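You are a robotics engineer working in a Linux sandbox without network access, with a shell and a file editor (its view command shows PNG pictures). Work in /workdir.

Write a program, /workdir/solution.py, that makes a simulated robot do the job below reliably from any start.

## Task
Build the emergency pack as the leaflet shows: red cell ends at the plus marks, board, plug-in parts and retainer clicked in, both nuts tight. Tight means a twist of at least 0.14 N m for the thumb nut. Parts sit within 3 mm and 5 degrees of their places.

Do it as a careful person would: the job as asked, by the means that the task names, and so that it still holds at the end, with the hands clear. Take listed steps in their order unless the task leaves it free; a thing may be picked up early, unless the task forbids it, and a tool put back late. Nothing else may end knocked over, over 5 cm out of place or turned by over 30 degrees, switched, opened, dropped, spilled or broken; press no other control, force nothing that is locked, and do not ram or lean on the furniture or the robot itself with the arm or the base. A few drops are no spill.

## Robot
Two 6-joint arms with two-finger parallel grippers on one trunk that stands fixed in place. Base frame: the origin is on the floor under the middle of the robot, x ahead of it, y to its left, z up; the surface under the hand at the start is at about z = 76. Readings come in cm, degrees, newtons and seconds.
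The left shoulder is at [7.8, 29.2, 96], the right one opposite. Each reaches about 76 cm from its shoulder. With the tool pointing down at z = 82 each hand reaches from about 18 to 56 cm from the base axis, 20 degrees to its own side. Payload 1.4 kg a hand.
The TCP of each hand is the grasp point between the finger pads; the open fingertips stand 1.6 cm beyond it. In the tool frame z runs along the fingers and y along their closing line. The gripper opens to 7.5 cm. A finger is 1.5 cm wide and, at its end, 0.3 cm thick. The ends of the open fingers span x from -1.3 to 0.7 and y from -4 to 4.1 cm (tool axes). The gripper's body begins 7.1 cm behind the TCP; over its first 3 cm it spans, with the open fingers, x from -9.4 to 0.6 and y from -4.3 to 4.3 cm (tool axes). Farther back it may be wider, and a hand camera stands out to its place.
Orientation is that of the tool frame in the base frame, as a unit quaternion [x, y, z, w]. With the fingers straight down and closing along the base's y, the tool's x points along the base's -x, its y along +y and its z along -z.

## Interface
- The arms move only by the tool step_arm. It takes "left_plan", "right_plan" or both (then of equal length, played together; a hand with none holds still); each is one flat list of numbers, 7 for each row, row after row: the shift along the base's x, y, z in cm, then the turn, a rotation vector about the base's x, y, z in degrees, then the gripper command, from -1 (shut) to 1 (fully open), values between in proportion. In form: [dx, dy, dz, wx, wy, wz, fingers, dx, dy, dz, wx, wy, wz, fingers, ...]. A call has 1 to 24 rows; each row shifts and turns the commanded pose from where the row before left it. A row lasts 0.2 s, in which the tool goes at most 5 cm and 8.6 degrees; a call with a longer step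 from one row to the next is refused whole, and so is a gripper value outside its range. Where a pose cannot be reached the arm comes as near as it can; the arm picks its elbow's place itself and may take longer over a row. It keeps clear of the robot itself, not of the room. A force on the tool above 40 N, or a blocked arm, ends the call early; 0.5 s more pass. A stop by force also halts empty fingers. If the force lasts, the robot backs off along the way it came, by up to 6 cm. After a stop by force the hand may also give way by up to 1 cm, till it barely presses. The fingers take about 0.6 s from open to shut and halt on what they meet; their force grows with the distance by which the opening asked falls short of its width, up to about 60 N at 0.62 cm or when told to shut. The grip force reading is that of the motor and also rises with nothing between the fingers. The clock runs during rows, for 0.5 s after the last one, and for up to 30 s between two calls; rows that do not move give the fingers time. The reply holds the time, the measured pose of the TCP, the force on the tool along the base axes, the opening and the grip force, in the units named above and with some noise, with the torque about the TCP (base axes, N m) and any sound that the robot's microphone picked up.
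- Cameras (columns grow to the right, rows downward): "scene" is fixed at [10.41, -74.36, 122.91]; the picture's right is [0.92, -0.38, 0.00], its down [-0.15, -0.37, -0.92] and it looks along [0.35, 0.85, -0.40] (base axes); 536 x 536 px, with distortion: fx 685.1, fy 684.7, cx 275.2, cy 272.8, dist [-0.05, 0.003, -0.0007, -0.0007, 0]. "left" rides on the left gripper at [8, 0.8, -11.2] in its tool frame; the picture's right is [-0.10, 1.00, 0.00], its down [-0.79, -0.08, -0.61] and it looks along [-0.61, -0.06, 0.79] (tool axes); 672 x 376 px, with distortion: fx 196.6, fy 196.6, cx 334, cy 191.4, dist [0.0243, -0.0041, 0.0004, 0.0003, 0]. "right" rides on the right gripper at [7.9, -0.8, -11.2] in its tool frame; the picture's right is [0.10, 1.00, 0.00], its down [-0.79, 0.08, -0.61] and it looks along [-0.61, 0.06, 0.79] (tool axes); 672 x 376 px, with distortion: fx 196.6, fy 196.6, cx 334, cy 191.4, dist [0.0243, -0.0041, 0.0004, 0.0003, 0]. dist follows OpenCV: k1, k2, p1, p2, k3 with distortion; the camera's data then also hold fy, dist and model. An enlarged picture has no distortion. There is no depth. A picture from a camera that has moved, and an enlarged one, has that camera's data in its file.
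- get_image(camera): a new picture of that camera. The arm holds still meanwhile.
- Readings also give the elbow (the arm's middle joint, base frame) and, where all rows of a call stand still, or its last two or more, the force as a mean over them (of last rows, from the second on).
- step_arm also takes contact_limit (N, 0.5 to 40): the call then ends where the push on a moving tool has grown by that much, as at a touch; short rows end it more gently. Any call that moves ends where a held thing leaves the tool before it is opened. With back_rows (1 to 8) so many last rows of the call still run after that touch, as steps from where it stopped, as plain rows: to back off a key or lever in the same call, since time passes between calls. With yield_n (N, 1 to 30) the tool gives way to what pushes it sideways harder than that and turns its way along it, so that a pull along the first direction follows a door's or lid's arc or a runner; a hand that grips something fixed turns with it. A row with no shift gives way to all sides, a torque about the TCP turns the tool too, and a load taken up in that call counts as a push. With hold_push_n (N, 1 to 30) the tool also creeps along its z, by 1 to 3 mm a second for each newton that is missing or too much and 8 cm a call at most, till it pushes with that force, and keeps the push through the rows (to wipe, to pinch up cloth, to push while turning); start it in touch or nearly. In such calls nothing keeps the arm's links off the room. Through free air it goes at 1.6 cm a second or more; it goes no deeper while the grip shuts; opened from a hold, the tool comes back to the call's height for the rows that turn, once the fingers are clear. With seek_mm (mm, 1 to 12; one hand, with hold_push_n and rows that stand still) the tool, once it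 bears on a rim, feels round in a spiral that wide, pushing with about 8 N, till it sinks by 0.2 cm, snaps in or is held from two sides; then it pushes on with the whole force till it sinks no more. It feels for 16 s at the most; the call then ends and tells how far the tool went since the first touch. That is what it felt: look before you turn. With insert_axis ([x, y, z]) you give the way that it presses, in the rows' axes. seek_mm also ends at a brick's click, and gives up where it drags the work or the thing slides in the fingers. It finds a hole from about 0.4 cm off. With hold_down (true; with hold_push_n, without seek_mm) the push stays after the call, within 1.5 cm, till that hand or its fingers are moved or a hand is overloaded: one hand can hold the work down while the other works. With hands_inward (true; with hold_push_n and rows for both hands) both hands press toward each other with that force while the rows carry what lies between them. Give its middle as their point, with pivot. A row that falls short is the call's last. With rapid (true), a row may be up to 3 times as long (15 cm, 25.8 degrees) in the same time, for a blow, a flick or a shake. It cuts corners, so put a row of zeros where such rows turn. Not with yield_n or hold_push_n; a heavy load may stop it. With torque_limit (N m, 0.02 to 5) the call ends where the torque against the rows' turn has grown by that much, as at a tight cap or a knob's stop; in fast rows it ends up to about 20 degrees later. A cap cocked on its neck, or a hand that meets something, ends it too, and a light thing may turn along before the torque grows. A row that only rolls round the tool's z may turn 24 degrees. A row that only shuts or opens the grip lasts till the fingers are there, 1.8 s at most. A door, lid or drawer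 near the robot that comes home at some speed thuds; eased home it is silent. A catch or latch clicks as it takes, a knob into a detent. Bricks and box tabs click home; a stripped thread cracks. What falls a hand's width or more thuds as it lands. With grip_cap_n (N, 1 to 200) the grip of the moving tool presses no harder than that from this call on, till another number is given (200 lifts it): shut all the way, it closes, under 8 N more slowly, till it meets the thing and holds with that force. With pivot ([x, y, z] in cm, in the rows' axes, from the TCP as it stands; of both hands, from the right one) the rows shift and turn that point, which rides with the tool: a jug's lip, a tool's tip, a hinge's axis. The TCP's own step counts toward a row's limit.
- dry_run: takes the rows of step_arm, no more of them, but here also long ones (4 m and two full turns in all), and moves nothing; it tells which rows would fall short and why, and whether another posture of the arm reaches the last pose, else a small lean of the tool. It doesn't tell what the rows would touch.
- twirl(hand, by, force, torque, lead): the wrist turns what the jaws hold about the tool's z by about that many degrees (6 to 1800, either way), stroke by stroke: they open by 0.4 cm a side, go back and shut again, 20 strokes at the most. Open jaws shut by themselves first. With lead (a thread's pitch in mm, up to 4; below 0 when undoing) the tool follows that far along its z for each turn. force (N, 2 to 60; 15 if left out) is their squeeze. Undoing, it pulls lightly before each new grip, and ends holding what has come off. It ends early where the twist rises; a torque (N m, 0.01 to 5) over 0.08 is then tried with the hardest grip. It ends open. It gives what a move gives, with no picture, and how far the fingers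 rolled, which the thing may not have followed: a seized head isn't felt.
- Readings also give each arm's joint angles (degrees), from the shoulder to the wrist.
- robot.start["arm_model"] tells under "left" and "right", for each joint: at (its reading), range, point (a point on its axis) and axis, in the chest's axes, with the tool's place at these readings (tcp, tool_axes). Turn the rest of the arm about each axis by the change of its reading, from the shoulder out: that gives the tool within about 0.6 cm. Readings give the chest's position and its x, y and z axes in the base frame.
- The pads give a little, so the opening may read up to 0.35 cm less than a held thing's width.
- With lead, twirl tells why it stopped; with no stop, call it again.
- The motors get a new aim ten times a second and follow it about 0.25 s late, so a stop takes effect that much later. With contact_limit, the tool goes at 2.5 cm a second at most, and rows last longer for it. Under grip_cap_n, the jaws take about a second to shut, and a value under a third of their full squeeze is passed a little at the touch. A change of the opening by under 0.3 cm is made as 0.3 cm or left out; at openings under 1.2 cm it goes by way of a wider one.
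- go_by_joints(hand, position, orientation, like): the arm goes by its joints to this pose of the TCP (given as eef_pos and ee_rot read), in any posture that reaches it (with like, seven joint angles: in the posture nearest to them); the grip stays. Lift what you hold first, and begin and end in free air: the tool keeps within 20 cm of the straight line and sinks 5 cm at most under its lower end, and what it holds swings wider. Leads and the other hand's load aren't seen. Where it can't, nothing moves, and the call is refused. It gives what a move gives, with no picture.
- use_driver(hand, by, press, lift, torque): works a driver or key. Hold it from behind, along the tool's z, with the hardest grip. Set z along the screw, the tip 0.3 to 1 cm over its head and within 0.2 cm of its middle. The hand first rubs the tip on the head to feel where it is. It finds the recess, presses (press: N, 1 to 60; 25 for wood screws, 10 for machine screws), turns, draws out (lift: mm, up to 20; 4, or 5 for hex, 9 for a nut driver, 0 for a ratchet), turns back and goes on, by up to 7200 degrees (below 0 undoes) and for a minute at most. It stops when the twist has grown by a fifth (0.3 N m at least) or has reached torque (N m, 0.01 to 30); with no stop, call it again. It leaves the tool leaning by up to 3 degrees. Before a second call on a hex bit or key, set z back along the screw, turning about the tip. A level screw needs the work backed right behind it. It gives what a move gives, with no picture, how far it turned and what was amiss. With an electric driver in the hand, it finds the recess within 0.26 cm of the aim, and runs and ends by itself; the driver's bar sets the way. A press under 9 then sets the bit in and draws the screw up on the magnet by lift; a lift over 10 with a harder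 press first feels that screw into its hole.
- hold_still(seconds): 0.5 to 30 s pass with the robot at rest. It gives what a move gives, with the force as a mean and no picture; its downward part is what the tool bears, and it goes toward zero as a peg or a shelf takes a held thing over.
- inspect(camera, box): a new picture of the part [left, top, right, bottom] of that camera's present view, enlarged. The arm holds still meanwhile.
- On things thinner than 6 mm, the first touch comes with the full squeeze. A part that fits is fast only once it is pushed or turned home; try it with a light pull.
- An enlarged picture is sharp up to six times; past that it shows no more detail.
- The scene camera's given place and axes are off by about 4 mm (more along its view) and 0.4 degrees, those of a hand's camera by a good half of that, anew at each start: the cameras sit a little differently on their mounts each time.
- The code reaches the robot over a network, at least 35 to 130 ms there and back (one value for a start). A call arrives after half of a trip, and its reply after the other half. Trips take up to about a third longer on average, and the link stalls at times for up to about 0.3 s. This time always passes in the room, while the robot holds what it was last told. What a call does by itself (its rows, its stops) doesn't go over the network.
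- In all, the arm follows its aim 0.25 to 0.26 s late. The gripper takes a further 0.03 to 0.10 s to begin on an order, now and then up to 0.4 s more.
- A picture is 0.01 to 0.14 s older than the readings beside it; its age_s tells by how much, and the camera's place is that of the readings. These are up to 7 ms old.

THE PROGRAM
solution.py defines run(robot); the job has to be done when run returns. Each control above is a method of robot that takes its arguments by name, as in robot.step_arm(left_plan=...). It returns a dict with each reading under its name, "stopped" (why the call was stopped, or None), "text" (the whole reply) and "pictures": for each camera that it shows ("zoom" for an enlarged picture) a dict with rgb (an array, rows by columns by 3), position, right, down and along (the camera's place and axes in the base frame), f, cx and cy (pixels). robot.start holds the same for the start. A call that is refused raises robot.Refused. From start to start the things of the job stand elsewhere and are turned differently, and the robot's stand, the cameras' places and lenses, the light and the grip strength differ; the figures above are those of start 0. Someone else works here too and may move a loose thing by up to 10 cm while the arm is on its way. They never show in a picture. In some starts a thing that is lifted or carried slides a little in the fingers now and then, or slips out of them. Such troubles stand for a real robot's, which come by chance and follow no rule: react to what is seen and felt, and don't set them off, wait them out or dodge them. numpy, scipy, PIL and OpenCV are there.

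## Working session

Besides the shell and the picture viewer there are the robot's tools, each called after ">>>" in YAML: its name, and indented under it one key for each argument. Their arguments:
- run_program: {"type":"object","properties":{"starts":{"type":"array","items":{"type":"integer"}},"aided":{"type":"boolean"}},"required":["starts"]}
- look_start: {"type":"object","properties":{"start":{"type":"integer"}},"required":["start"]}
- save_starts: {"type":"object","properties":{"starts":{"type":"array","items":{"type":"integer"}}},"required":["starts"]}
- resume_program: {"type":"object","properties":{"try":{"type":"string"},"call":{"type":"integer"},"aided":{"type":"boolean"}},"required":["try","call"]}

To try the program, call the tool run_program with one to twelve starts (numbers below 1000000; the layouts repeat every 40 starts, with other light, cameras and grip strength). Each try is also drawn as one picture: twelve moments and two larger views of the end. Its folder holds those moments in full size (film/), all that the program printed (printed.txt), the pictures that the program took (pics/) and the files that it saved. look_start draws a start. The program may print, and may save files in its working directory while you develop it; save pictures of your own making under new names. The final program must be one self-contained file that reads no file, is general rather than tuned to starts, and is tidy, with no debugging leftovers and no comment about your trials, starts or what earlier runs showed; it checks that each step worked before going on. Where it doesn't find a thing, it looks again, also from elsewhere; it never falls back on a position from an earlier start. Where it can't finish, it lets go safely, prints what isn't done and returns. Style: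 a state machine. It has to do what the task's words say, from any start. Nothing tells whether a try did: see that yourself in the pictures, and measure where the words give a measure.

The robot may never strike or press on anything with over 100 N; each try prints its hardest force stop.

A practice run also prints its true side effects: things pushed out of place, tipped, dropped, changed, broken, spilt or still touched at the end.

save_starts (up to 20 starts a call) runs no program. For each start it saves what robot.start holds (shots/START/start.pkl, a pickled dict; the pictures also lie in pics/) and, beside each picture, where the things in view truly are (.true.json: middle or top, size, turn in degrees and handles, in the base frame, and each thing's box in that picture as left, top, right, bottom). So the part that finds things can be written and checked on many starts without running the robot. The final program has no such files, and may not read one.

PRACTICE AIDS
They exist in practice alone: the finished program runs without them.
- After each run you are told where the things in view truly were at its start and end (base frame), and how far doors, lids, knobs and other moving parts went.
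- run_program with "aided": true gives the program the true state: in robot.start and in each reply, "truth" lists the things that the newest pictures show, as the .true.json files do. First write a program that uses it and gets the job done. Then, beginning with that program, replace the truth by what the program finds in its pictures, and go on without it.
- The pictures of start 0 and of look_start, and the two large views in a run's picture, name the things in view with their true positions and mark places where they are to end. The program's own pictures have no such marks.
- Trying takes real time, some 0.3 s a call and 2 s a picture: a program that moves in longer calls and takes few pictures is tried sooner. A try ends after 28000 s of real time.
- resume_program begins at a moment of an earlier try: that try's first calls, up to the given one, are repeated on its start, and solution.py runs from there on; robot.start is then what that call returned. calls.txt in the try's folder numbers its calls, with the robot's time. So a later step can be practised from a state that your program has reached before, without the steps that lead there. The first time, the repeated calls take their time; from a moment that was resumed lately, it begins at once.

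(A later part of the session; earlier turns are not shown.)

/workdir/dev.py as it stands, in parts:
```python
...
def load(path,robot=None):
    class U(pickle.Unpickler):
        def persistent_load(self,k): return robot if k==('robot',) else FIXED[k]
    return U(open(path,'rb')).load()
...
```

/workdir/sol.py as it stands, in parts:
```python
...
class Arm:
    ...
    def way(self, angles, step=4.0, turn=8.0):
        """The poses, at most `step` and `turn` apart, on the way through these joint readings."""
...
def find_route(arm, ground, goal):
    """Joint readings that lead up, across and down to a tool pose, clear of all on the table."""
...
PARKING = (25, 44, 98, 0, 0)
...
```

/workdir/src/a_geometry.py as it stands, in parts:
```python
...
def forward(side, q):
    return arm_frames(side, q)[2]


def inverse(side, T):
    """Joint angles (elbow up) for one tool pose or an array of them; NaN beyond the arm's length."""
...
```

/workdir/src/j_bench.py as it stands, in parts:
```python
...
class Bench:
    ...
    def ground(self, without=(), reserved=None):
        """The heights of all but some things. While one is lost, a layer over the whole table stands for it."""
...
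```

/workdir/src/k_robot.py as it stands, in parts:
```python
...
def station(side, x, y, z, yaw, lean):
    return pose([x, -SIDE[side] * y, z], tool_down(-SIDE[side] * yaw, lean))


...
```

```bash
cd /workdir && cat src/k_robot.py src/m_job.py dev.py hooks.py cfg.txt build.py off.py
```

```text
# ----------------------------------------------------------- moving and seeing

# For the left arm: where the tool goes to view the table, its heading and its lean. The right one mirrors them.
STATIONS = [(30, 32, 99, 0, -10), (33, 16, 98, -60, 5), (42, 12, 97, -25, 15), (44, 34, 97, 10, 15),
            (32, 46, 97, 50, -5)]
PARKING = (25, 44, 98, 0, 0)
SHUT = 0.3


def station(side, x, y, z, yaw, lean):
    return pose([x, -SIDE[side] * y, z], tool_down(-SIDE[side] * yaw, lean))


class Worker:
    """Both arms at the bench: getting about, and finding and measuring things."""

    def __init__(self, robot):
        self.arms = [Arm(robot, side) for side in SIDE]
        self.bench = Bench()
        self.calibration = Calibration({arm.side: arm.kinematics for arm in self.arms})
        self.random = np.random.default_rng(0)

    def other(self, arm):
        return self.arms[arm is self.arms[0]]

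    def travel(self, arm, goal, without=(), alone=True):
        """Take the tool to a pose by a way that is clear; tells whether there was one."""
        if alone:
            self.park(self.other(arm))
        routes = find_route(arm, self.bench.ground(without), goal)
        for route in itertools.islice(routes, 3):
            poses = arm.way(route)
            if arm.can_follow(poses):
                reply = arm.follow(poses)
                if reply["stopped"] or np.linalg.norm(gap(arm.pose, goal)[0]) > 2:
                    raise Trouble(f"the {arm.side} arm did not get there: {reply['stopped']}")
                return True
        return False

    def park(self, arm):
        goal = station(arm.side, *PARKING)
        if np.linalg.norm(gap(arm.pose, goal)[0]) > 6 and not self.travel(arm, goal, alone=False):
            raise Trouble(f"the {arm.side} arm finds no way out")

    def seat_camera(self, arm):
        """Find how the hand's camera sits, from a picture of the fingers."""
        arm.grip = 1.5
        self.park(arm)
        for _ in range(4):
            arm.fingers(1.5)
            seat = find_seat(arm.look(apply(arm.pose, -0.7 * X), 3.3), arm.opening)
            if seat is not None:
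                arm.kinematics.seat = seat
                return
            arm.line(shifted(arm.pose, [3, 2 * SIDE[arm.side], 0]))
        raise Trouble(f"the {arm.side} camera does not show its fingers")

    def survey(self, scatter=0.0):
        """Pictures of the whole table; `scatter` moves the stations about."""
        views = []
        for arm in self.arms:
            arm.grip, (width, height) = SHUT, arm.image_size
            for place in STATIONS:
                place = place + scatter * self.random.uniform(-1, 1, 5) * [3, 5, 1, 25, 10]
                if self.travel(arm, station(arm.side, *place)):
                    views += [arm.picture(box) for box in ([0, 0, width, height], [16, 0, width / 2 + 16, height / 2],
                                                           [width / 2 - 16, 0, width - 16, height / 2])]
        for arm in self.arms:
            own = [view for view in views if view.posture[0] == arm.side]
            if arm.table_colour is None and own:
                arm.table_colour = table_colour(own)
            for view in own:
                view.table = arm.table_colour
        return views

    def find_marks(self, views):
        """Find the case and the cover, and with them a first calibration; tells whether both arms saw them."""
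        found = [(name, view, fit_edges(SHAPES[name], T, [view], [2, 2, 2, 5, 5, 5], (14, 9, 6, 4, 3)))
                 for view in views for name, T in white_bars(view)]
        for name in ("cover", "case"):
            fits = [(view, fit) for kind, view, fit in found if kind == name and fit.support > 0.55]
            groups = [[(view, fit) for view, fit in fits if (np.linalg.norm(gap(one.pose, fit.pose), axis=1) < [8, 25]).all()]
                      for _, one in fits]
            for view, fit in max(groups, key=lambda group: sum(fit.support - 0.4 for _, fit in group), default=[]):
                self.calibration.add(view, name, fit)
        if {view.posture[0] for view, _ in self.calibration.sightings} != set(SIDE):
            return False
        self.calibration.solve()
        for view in views:
            self.sight_marks(view)
        return True

    def sight_marks(self, view):
        sighted = [self.calibration.sight(view, name) for name in self.calibration.marks]
        if any(sighted):
            self.calibration.solve()
        for name, T in self.calibration.marks.items():
            self.bench.things[name].move(T)
        return any(sighted)

    def calibrate(self, arm, wanted=7):
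        """Look at the marks from the postures that tell the most about the arm's errors."""
        calibration, good = self.calibration, 0
        weights = np.diag(1 / np.array([0.04, 0.04, 0.06, 0.3, 0.15, 0.1]))
        for attempt in range(2 * wanted):
            name = list(calibration.marks)[attempt % len(calibration.marks)]
            points = apply(calibration.marks[name], KINDS[name].hull[::7])
            tools, sights, costs = viewpoints(arm, self.bench.ground(), points, (22, 28, 35), 5.0)
            gains = {}
            for k in self.random.permutation(np.flatnonzero((costs < costs.min(initial=NEVER) + 3.5)))[:80]:
                posture = arm.side, arm.kinematics.reading(tools[k], arm.play), arm.play
                J = weights @ calibration.slopes(posture, name, calibration.marks[name])
                gains[k] = np.linalg.slogdet(np.eye(6) + J @ calibration.covariance @ J.T)[1] - 0.3 * costs[k]
            if any(self.travel(arm, tools[k]) for k in sorted(gains, key=gains.get, reverse=True)[:4]):
                arm.rest()
                good += self.sight_marks(arm.look(apply(calibration.marks[name], KINDS[name].corners), 2.0))
            if good == wanted:
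                break
        return good

    def view_of(self, points, margin, without=(), unlike=(), arms=None, **options):
        """Go where some points can be seen well, if possible unlike in earlier views, and take a picture."""
        ground, choices = self.bench.ground(without), []
        for arm in arms or self.arms:
            tools, sights, costs = viewpoints(arm, ground, points, **options)
            for view in unlike:
                costs = costs + 5 * ramp(sights @ unit(points.mean(0) - view.camera[:3, 3]), 0.75, 0.95)
            choices += [(costs[k], arm, tools[k]) for k in np.argsort(costs)[:12:3]]
        for _, arm, tool in sorted(choices, key=lambda choice: choice[0]):
            arm.grip = arm.grip if arm.load else SHUT
            if self.travel(arm, tool):
                arm.rest()
                view = arm.look(points, margin)
                self.bench.screen(view, points, without)
                return view
        raise Trouble("no arm can look there")

    def examine(self, place, things):
        """Look closely at a place; gives whichever of these lost things lies there its pose."""
        kinds = {thing.kind: thing for thing in reversed(things)}
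        radius = max(kind.radius for kind in kinds)
        views = [self.view_of(place + circle(0, 0, radius, 0, 8), 1.5)]
        floor = self.bench.floor(place)
        guesses = [guess for kind in kinds for guess in first_guesses(views[0], kind, place, floor)]
        for least in (0.35, 0.45, 0.5):
            ranked = ranked_guesses(guesses)
            merit, best = ranked[0]
            if merit < least:
                return None
            rivals = [score for score, guess in ranked
                      if guess.kind is not best.kind or best.kind.turn_between(guess.pose, best.pose) > 20]
            if len(views) > 1 and merit > 0.7 and merit > max(rivals, default=0) + 0.04:
                break
            points = apply(best.pose, best.kind.hull)
            views.append(self.view_of(points, 0.8, unlike=views))
            guesses = [guess for score, guess in ranked[:6] if score > merit - 0.2]
            silhouettes = {kind: Silhouette(views[-1], kind, points.mean(0)) for kind in kinds if PAINTS[kind.name]}
            for guess in guesses:
                guess.refine(views[-1], silhouettes.get(guess.kind), 0.7)
        merit, best = ranked_guesses(guesses)[0]
        middle = apply(best.pose, best.kind.centre)
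        if merit < 0.55 or any(np.linalg.norm(thing.middle - middle) < 0.9 for thing in self.bench.placed()):
            return None
        kinds[best.kind].move(self.bench.settled(best.kind, best.pose))
        return kinds[best.kind]

    def search(self, thing, views, everywhere=False):
        """Look for a lost thing wherever these pictures show its colour."""
        tops = views if views[0].posture is None else [top_view(views, TABLE_Z + z) for z in (0.6, 1.3)]
        colour = PART_COLOURS.get(thing.kind.name)
        places = likely_places(tops, thing.kind, self.bench.open_ground(tops[0], thing.kind, everywhere))
        for place in places:
            alike = [other for other in self.bench.things.values() if other.pose is None and
                     (other is thing or colour and PART_COLOURS.get(other.kind.name) == colour)]
            if thing.pose is None:
                self.examine(place, sorted(alike, key=lambda other: other is not thing))
        return thing.pose is not None


# ------------------------------------------------------------ state machine

class State(enum.Enum):
    SURVEY = enum.auto()
    CALIBRATE = enum.auto()
    LOCATE = enum.auto()
    FINISH = enum.auto()


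SEARCH_ORDER = ["cover", "case", "board", "rest", "cell 1", "cell 2", "cell 3", "nut 1", "nut 2", "block", "selector",
                "button", "mains", "fuse", "retainer", "lamp"]


class Job:
    def __init__(self, robot):
        self.worker = Worker(robot)
        self.bench = self.worker.bench
        self.views = []
        self.state = State.SURVEY

    def step(self):
        self.state = getattr(self, self.state.name.lower())()

    def survey(self):
        for arm in self.worker.arms:
            self.worker.seat_camera(arm)
        for scatter in (0, 1, 1):
            self.views += self.worker.survey(scatter)
            if self.worker.find_marks(self.views):
                self.bench.leaflet = find_leaflet(top_view(self.views, TABLE_Z))
                if self.bench.leaflet is not None:
                    return State.CALIBRATE
        raise Trouble("the case, the cover or the leaflet was not found")

    def calibrate(self):
        for arm in reversed(self.worker.arms):
            self.worker.calibrate(arm)
        for view in {view for view, _ in self.worker.calibration.sightings} | set(self.views):
            self.worker.sight_marks(view)
        for view in self.views:
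            view.camera = self.worker.calibration.camera(view.posture)
        self.bench.leaflet, self.bench.leaflet_doubt = find_leaflet(top_view(self.views, TABLE_Z)), 0.7
        return State.LOCATE

    def locate(self):
        tops = [top_view(self.views, TABLE_Z + z) for z in (0.6, 1.3)]
        for name in SEARCH_ORDER:
            thing = self.bench.things[name]
            if thing.pose is None:
                self.worker.search(thing, tops)
        return State.FINISH

    def finish(self):
        for arm in self.worker.arms:
            self.worker.park(arm)


def run(robot):
    job = Job(robot)
    while job.state is not None:
        job.step()
"""Development harness: logs, overlays and resumable state round the real program."""
import sys,os,pickle,time,traceback,glob
os.environ.setdefault('OPENBLAS_NUM_THREADS','1')
import numpy as np, cv2, sol, devlib
cv2.setNumThreads(1)
from sol import *
np.set_printoptions(precision=2,suppress=True,linewidth=220)
LOG=[None]; N=[0]; ROBOT=[None]
NAME={'pack case':'case','pack cover':'cover','control board':'board','battery cell':'cell','thumb nut':'nut','cell rest':'rest','kitting block':'block','leaflet':'leaflet','fuse carrier':'fuse','current selector':'selector','test button':'button','lamp terminal':'lamp','mains terminal':'mains','cell retainer':'retainer'}
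def log(*a):
    if LOG[0] is None: return print(*a)
    print(*a,file=LOG[0],flush=True)
class Proxy:
    def __init__(self,robot): self._r=robot; self.calls=0; self.t=robot.start.get('t',0); self.truth={}; self.start=robot.start; self.Refused=robot.Refused
    def __getattr__(self,k):
        f=getattr(self._r,k)
        def call(**kw):
            self.calls+=1
            try: r=f(**kw)
            except self.Refused as e: log('   REFUSED',k,e); raise
            self.t=r.get('t',self.t)
            for t in r.get('truth',[]):
                n=NAME[t['name']]; L=self.truth.setdefault(n,[]); L[:]=[u for u in L if n in('cell','nut') and np.linalg.norm(np.subtract(u['centre'],t['centre']))>1][-4:]+[t]
            if k=='dry_run':
                if any('fall short' in x for x in r): log('   dry:',[v for x,v in r.items() if 'fall short' in x][0][:150])
            elif k!='inspect':
                ex=[l for l in r['text'].split('\n') if l and not l.startswith(('t:','left_','right_','chest','left joints','right joints','truth'))]
                opts={a:b for a,b in kw.items() if not a.endswith('_plan') and a!='seconds'}
                if ex or opts or r.get('stopped'):
                    s=kw.get('hand') or ('left' if 'left_plan' in kw else 'right')
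                    log(f'   #{self.calls} {k} {opts} F',r[s+'_force'],'o',r[s+'_opening'],'z',r[s+'_eef_pos'][2],'|',' '.join(ex)[:400])
            return r
        return call
def _get(self):
    d=dict(self.__dict__); d.pop('smooth'); d['_slopes']={}; d['_tints']=None; return d
def _set(self,d):
    self.__dict__.update(d); self.smooth=cv2.GaussianBlur(self.rgb.astype(np.float32),(0,0),0.8)
View.__getstate__=_get; View.__setstate__=_set
FIXED={**{('kind',k):v for k,v in KINDS.items()},**{('shape',k):v for k,v in SHAPES.items()}}; IDS={id(v):k for k,v in FIXED.items()}
def save(obj,path):
    class P(pickle.Pickler):
        def persistent_id(self,o): return ('robot',) if isinstance(o,Proxy) else IDS.get(id(o))
    with open(path,'wb') as f: P(f).dump(obj)
def load(path,robot=None):
    class U(pickle.Unpickler):
        def persistent_load(self,k): return robot if k==('robot',) else FIXED[k]
    return U(open(path,'rb')).load()
def draw(view,items,tag):
    N[0]+=1; name=f'dbg/{N[0]:03d}_{tag}'.replace(' ','')
    cv2.imwrite(name+'.jpg',devlib.overlay(vars(sol),view,items,1,f'{N[0]} {tag}')); save((view,items),name+'.pkl'); return N[0]
def vs_truth(name,middle):
    L=ROBOT[0].truth.get(name.split()[0]) if ROBOT[0] else None
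    if not L: return ''
    t=min(L,key=lambda t:np.linalg.norm(middle-t['centre'])); return f"err {middle-t['centre']} (true yaw {t['yaw']} tilt {t['tilt']})"
def wrap_method(cls,name):
    def deco(hook):
        f=getattr(cls,name); setattr(cls,name,lambda *a,**k: hook(f,*a,**k))
    return deco
exec(open('/workdir/hooks.py').read())
def run(robot):
    os.makedirs('dbg',exist_ok=True); os.makedirs('st',exist_ok=True); LOG[0]=open('log.txt','w'); r=ROBOT[0]=Proxy(robot); t0=time.time()
    cfg=eval(open('/workdir/cfg.txt').read())
    if robot.start.get('t',1)>0:
        job,r.calls,r.t,r.truth=load(cfg['resume'],r); log('resumed',cfg['resume'],job.state)
    else: job=Job(r)
    if 'hook' in cfg: exec(open(cfg['hook']).read(),{**globals(),'job':job,'r':r})
    try:
        while job.state is not None:
            name=job.state.name; th=getattr(job,'thing',None)
            log(f'[{r.calls}] t={r.t:.0f} cpu={time.process_time():.0f} {name} {th.name if th else ""}')
            save((job,r.calls,r.t,r.truth),f'st/{r.calls:04d}_{name}.pkl')
            if name in cfg.get('stop',()) or (th and f'{name} {th.name}' in cfg.get('stop',())) or time.time()-t0>cfg.get('limit',1e9): break
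            job.step()
    except Exception:
        log(traceback.format_exc()); print(traceback.format_exc()[-600:])
    log(f'END calls {r.calls} t={r.t:.0f} cpu={time.process_time():.0f} real={time.time()-t0:.0f}')
@wrap_method(Worker,'sight_marks')
def _(f,self,view):
    out=f(self,view); C=self.calibration
    if view.f not in (196.6,) and not hasattr(view,'drawn') and abs(view.f/393.2-1)>.02 and abs(view.f/196.6-1)>.005:
        view.drawn=1; m=C.solve(); n=draw(view,[(SHAPES[k],view.camera@C.sightings[view,k][0]) for k in C.marks if (view,k) in C.sightings],'cal')
        log(f'  cal {n}',view.posture[0],view.posture[1].round(0),{k:round(float(m[view,k]),1) for k in C.marks if (view,k) in m})
    return out
@wrap_method(Job,'calibrate')
def _(f,self):
    out=f(self); C=self.worker.calibration
    log('  misses',np.sort(list(C.solve().values())).round(0))
    for a in self.worker.arms: log('  ',a.side,a.kinematics.errors)
    for k,T in C.marks.items(): log('  ',k,round(heading(T[:,0]),1),vs_truth(k,apply(T,KINDS[k].centre)))
    L=self.bench.leaflet; log('   leaflet',round(heading(L[:,0])-90,1),vs_truth('leaflet',apply(L,[9.65,0,13.3])))
    return out
LAST={}
@wrap_method(Guess,'refine')
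def _(f,self,view,*a):
    out=f(self,view,*a); self.view=view; return out
_rg=sol.ranked_guesses
def _ranked(guesses):
    R=_rg(guesses); g=R[0][1]
    if LAST.get('v') is not g.view:
        LAST['v']=g.view; n=draw(g.view,[(g.kind.shape,g.pose)],g.kind.name)
        log(f'    view {n}',' | '.join(f'{h.kind.name[:4]} {m:.2f} s{h.supports[-1]:.2f} a{h.agreed[-1]/h.areas[-1]:.2f} d{h.kind.turn_between(h.pose,g.pose):.0f}' for m,h in R[:4]))
    return R
sol.ranked_guesses=_ranked
@wrap_method(Worker,'examine')
def _(f,self,place,things):
    log('  examine',place,[t.name for t in things]); t=f(self,place,things)
    if t: log('  found',t.name,t.middle,'up',t.pose[2,:3],'yaw x/y',round(heading(t.pose[:,0])),round(heading(t.pose[:,1])),vs_truth(t.name,t.middle))
    return t
{}
"""Concatenate src into sol.py (for development) or solution.py (with 'final')."""
import glob,sys,os
text=''.join(open(f).read() for f in sorted(glob.glob('/workdir/src/*.py')))
compile(text,'sol.py','exec')
open('/workdir/sol.tmp','w').write(text); os.replace('/workdir/sol.tmp','/workdir/sol.py')
open('/workdir/solution.py','w').write(text if 'final' in sys.argv else "import sys; sys.path.insert(0,'/workdir')\nfrom dev import run\n")
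print(len(text.splitlines()),'lines')
"""Offline access to survey logs."""
import sys,pickle,time,glob,json; sys.path.insert(0,'/workdir')
import devlib; devlib.load(globals())
from mont import mont
np.set_printoptions(precision=2,suppress=True,linewidth=200)
STARTS=[0,1,2,5,7,9,13,14,16,19]
NAME={'pack case':'case','pack cover':'cover','control board':'board','battery cell':'cell','thumb nut':'nut','cell rest':'rest','kitting block':'block','leaflet':'leaflet','fuse carrier':'fuse','current selector':'selector','test button':'button','lamp terminal':'lamp','mains terminal':'mains','cell retainer':'retainer'}
def survey(st,cal=None):
    L,tr=pickle.load(open(glob.glob(f'/workdir/runs/01[23]_start{st}/log.pkl')[0],'rb'))
    K={s:Kinematics(s) for s in SIDE}; views=[]
    for e in L:
        k=K[e['side']]
        if e['tag']=='fing':
            v=View(e['pic'],k.seat); v.screens=[(None,inv(k.seat),0)]; k.seat=find_seat(v,e['opening'])
            if cal: k.errors=cal[e['side']].copy()
            continue
        v=View(e['pic'],k.tool(e['q'],e['play'])@k.mount); v.posture=(e['side'],e['q'],e['play']); v.tag=e['tag']; v.own_screens=2
        tool=inv(k.mount); v.screens=[(fingers_shape(e['opening']),tool,0.08),(GRIPPER_BODY,tool,0.2)]; views.append(v)
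    for s in SIDE:
        Vs=[v for v in views if v.posture[0]==s]; tc=table_colour(Vs)
        for v in Vs: v.table=tc
    return K,views,[(NAME[t['name']],t) for t in tr]
```

View /workdir/start0/pics/000_scene.png

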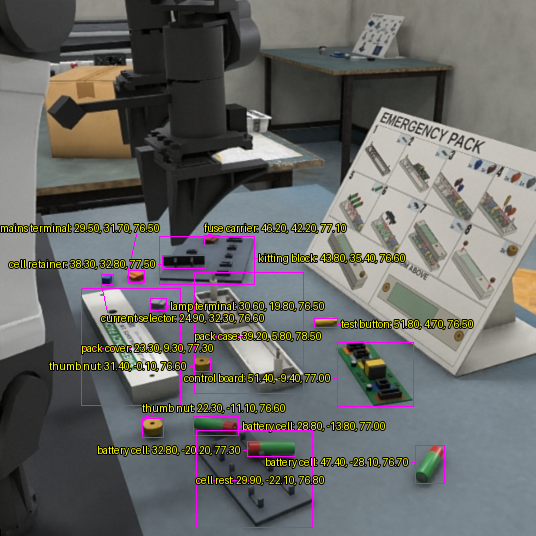

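```bash
cd /workdir && ls runs/013_start0 && tail -5 runs/013_start0/calls.txt | cut -c1-400 && tail -22 runs/013_start0/log.txt | cut -c1-220; cat devlib.py mont.py py
```

```text
calls.txt
dbg
film
film.png
log.txt
pics
printed.txt
solution.py
st
164 214.0 s hold_still
165 214.1 s inspect
166 214.7 s dry_run
167 220.1 s step_arm
168 223.5 s step_arm
    ~~~~~~~~~^^^^^^^^^^^^^^^^^
  File "/workdir/sol.py", line 1691, in park
    if np.linalg.norm(gap(arm.pose, goal)[0]) > 6 and not self.travel(arm, goal, alone=False):
                                                          ~~~~~~~~~~~^^^^^^^^^^^^^^^^^^^^^^^^
  File "/workdir/sol.py", line 1684, in travel
    if reply["stopped"] or np.linalg.norm(gap(arm.pose, goal)[0]) > 2:
                                          ~~~^^^^^^^^^^^^^^^^
  File "/workdir/sol.py", line 72, in gap
    return B[:3, 3] - A[:3, 3], rotvec(B[:3, :3] @ A[:3, :3].T)
                                ~~~~~~^^^^^^^^^^^^^^^^^^^^^^^^^
  File "/workdir/sol.py", line 32, in rotvec
    return np.degrees(Rotation.from_matrix(matrix[:3, :3]).as_rotvec())
                      ~~~~~~~~~~~~~~~~~~~~^^^^^^^^^^^^^^^^
  File "scipy/spatial/transform/_rotation.pyx", line 1159, in scipy.spatial.transform._rotation.Rotation.from_matrix
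    u, s, vh = gufunc(a, signature=signature)
               ~~~~~~^^^^^^^^^^^^^^^^^^^^^^^^
    raise LinAlgError("SVD did not converge")
numpy.linalg.LinAlgError: SVD did not converge

END calls 168 t=224 cpu=38 real=204
"""Development helpers: load all src parts into one namespace."""
import glob, os
def load(ns, upto=None):
    for f in sorted(glob.glob('/workdir/src/*.py')):
        exec(compile(open(f).read(), f, 'exec'), ns)
        if upto and os.path.basename(f).startswith(upto): break

def overlay(ns, view, items, scale=2, label=None):
    """items: (shape, pose[, colour]) drawn as dots on the view."""
    import cv2, numpy as np
    im=cv2.resize(view.rgb[:,:,::-1].copy(),None,fx=scale,fy=scale,interpolation=cv2.INTER_CUBIC)
    for it in items:
        sh,T=it[:2]; col=it[2] if len(it)>2 else (255,0,255)
        p,d=sh.points(*ns['visible_edges'](sh,T,view,4.0,3000))
        if not len(p): continue
        for u,v in (view.project(ns['apply'](T,p))+0.5)*scale-0.5:
            cv2.circle(im,(int(round(u*16)),int(round(v*16))),12,col,-1,cv2.LINE_AA,4)
    if label: cv2.putText(im,label,(5,20),0,0.6,(0,255,255),2)
    return im

def rectify(ns, view, T, z, xr, yr, ppc=60, grid=True):
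    import cv2, numpy as np
    xs=np.arange(xr[0],xr[1],1/ppc); ys=np.arange(yr[1],yr[0],-1/ppc)
    P=np.stack(list(np.meshgrid(xs,ys))+[np.full((len(ys),len(xs)),z)],-1)
    uv=view.project(ns['apply'](T,P)).astype(np.float32)
    im=cv2.remap(view.rgb[:,:,::-1].copy(),uv,None,cv2.INTER_CUBIC)
    if grid:
        for x in range(int(np.ceil(xr[0])),int(xr[1])+1):
            u=int(round((x-xr[0])*ppc)); cv2.putText(im,str(x),(u+2,12),0,0.4,(0,255,255),1)
            for y in range(int(np.ceil(yr[0])),int(yr[1])+1):
                v=int(round((yr[1]-y)*ppc)); cv2.drawMarker(im,(u,v),(0,255,255),cv2.MARKER_CROSS,7,1)
        for y in range(int(np.ceil(yr[0])),int(yr[1])+1): cv2.putText(im,str(y),(2,int(round((yr[1]-y)*ppc))-2),0,0.4,(0,255,255),1)
    return im
import sys, cv2, numpy as np
def mont(files, out, cols=3, scale=1.0):
    ims=[cv2.imread(f) if isinstance(f,str) else f for f in files]
    ims=[cv2.resize(i,None,fx=scale,fy=scale,interpolation=cv2.INTER_CUBIC if scale>1 else cv2.INTER_AREA) for i in ims]
    h=max(i.shape[0] for i in ims); w=max(i.shape[1] for i in ims)
    rows=(len(ims)+cols-1)//cols
    M=np.zeros((rows*h,cols*w,3),np.uint8)
    for k,i in enumerate(ims):
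        M[(k//cols)*h:(k//cols)*h+i.shape[0],(k%cols)*w:(k%cols)*w+i.shape[1]]=i
    cv2.imwrite(out,M)
if __name__=='__main__':
    mont(sys.argv[4:],sys.argv[1],int(sys.argv[2]),float(sys.argv[3]))
#!/bin/bash
rm -f /workdir/tmp/*.png; cd /workdir; PYTHONPATH=/workdir:$PYTHONPATH python3 "$@"
```

```bash
cd /workdir && ls runs/013_start0/st runs/013_start0/dbg | tail -8; grep -v '^  cal' runs/013_start0/log.txt | head -30 | cut -c1-200; grep '^  cal' runs/013_start0/log.txt | tail -4; ls runs/013_start0/film
```

```text
047_rest.pkl
048_rest.jpg
048_rest.pkl

runs/013_start0/st:
0000_SURVEY.pkl
0062_CALIBRATE.pkl
0121_LOCATE.pkl
[0] t=0 cpu=1 SURVEY 
[62] t=54 cpu=10 CALIBRATE 
  misses [2. 2. 2. 2. 2. 2. 2. 2. 2. 2. 2. 2. 3. 3. 3. 3. 3. 3. 4. 4. 4. 4. 4. 5. 5. 5. 5.]
   left [ 1.12 -0.29  0.1  -2.4   1.21 -2.24  0.    0.04 -0.06  0.92  1.18  0.   -0.    0.04 -0.    0.05 -0.04 -0.  ]
   right [-0.13  0.85 -0.63 -1.03  0.09 -3.99  0.   -0.03 -0.04  0.49  0.76  0.    0.    0.04 -0.14  0.02  0.06  0.02]
   cover 93.5 err [ 0.85 -0.07  0.  ] (true yaw 94.0 tilt 0)
   case -89.9 err [ 0.65 -0.19 -0.03] (true yaw -90.0 tilt 0)
   leaflet -87.0 err [ 0.89 -0.14  0.  ] (true yaw -87.0 tilt 0)
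[121] t=138 cpu=26 LOCATE 
  examine [ 50.38 -10.88  76.6 ] ['board']
    view 40 boar 0.43 s0.80 a0.06 d0 | boar 0.07 s0.43 a-0.30 d180 | boar -0.07 s0.19 a-0.33 d19 | boar -0.13 s0.15 a-0.40 d22
    view 41 boar 0.44 s0.81 a0.10 d0
  examine [ 29.12 -13.12  77.3 ] ['board']
    view 42 boar -0.35 s0.11 a-0.80 d0 | boar -0.35 s0.12 a-0.82 d20 | boar -0.36 s0.10 a-0.82 d179 | boar -0.38 s0.07 a-0.83 d160
  examine [ 47.12 -28.62  77.3 ] ['board']
    view 43 boar -0.35 s0.07 a-0.78 d0 | boar -0.36 s0.06 a-0.78 d180 | boar -0.37 s0.07 a-0.81 d160 | boar -0.38 s0.04 a-0.81 d157
  examine [ 34.12 -20.62  77.3 ] ['board']
    view 44 boar -0.29 s0.17 a-0.76 d0 | boar -0.32 s0.14 a-0.78 d20 | boar -0.33 s0.10 a-0.76 d24 | boar -0.36 s0.09 a-0.82 d160
  examine [54.38 -3.62 76.6 ] ['board']
    view 45 boar -0.16 s0.25 a-0.56 d0 | boar -0.24 s0.20 a-0.69 d177 | boar -0.27 s0.16 a-0.71 d18 | boar -0.32 s0.09 a-0.73 d24
  examine [ 30.24 -22.76  76.  ] ['rest']
    view 46 rest 0.78 s0.56 a1.00 d0 | rest 0.78 s0.56 a1.00 d180 | rest 0.59 s0.17 a1.00 d152 | rest 0.58 s0.17 a1.00 d27
    view 47 rest 0.78 s0.58 a1.00 d0 | rest 0.78 s0.57 a1.00 d180 | rest 0.57 s0.13 a1.00 d153 | rest 0.57 s0.12 a1.00 d28
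    view 48 rest 0.78 s0.56 a1.00 d0 | rest 0.78 s0.55 a1.00 d180
Traceback (most recent call last):
  File "/workdir/dev.py", line 73, in run
    job.step()
    ~~~~~~~~^^
  File "/workdir/sol.py", line 1850, in step
    self.state = getattr(self, self.state.name.lower())()
00_0s.png
01_24s.png
02_34s.png
03_50s.png
04_67s.png
05_83s.png
06_102s.png
07_115s.png
08_137s.png
09_170s.png
10_190s.png
11_224s.png
```

View /workdir/runs/013_start0/film.png

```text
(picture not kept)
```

```bash
cd /workdir && cat > tmp/n1.py <<'E'
import dev; from dev import *
class R: 
    start={}; Refused=Exception
job,calls,t,truth=load('runs/013_start0/st/0121_LOCATE.pkl',R())
v,items=load('runs/013_start0/dbg/048_rest.pkl')
print(v.posture)
arm=[a for a in job.worker.arms if a.side==v.posture[0]][0]
arm.q,arm.play=v.posture[1:]; arm.read=forward(arm.side,arm.q)
print(arm.pose)
route=next(find_route(arm,job.bench.ground(),station(arm.side,*PARKING)))
print(np.array(route))
P=arm.way(route); print(len(P))
for k in (22,23,24,25): print(inverse(arm.side,P[k]))
E
./py tmp/n1.py
```

```text
('left', array([ 60.41,  48.88,  61.57,  44.44,  75.22, -23.02]), array([ 0.1 ,  0.  ,  0.  ,  0.  , -0.08,  0.  ]))
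[[  0.     1.     0.01  30.25]
 [  0.86   0.    -0.5  -18.71]
 [ -0.5    0.01  -0.86  87.26]
 [  0.     0.     0.     1.  ]]
[[-30.76  19.34  23.36  87.    88.75 -27.51]
 [-31.85  24.02  25.24  87.    88.76 -28.6 ]
 [-31.85  14.29  48.    87.    88.76 -28.6 ]
 [-31.85   9.53  60.79  87.    88.76 -28.6 ]
 [-31.85   6.28  70.74  87.    88.76 -28.6 ]
 [-31.85   3.93  79.14  87.    88.76 -28.6 ]
 [-31.85   2.25  86.52  87.    88.76 -28.6 ]
 [-31.85   1.12  93.13  87.    88.76 -28.6 ]
 [-31.85   0.49  99.12  83.18  88.76 -28.6 ]
 [-32.05   0.33 104.59  77.86  88.91 -28.6 ]]
39
[-19.82  22.88  27.95  81.89  87.13 -26.97]
[-23.47  21.7   26.42  83.6   87.67 -27.15]
[-27.12  20.52  24.89  85.3   88.21 -27.33]
[-30.76  19.34  23.36  87.    88.75 -27.51]
```

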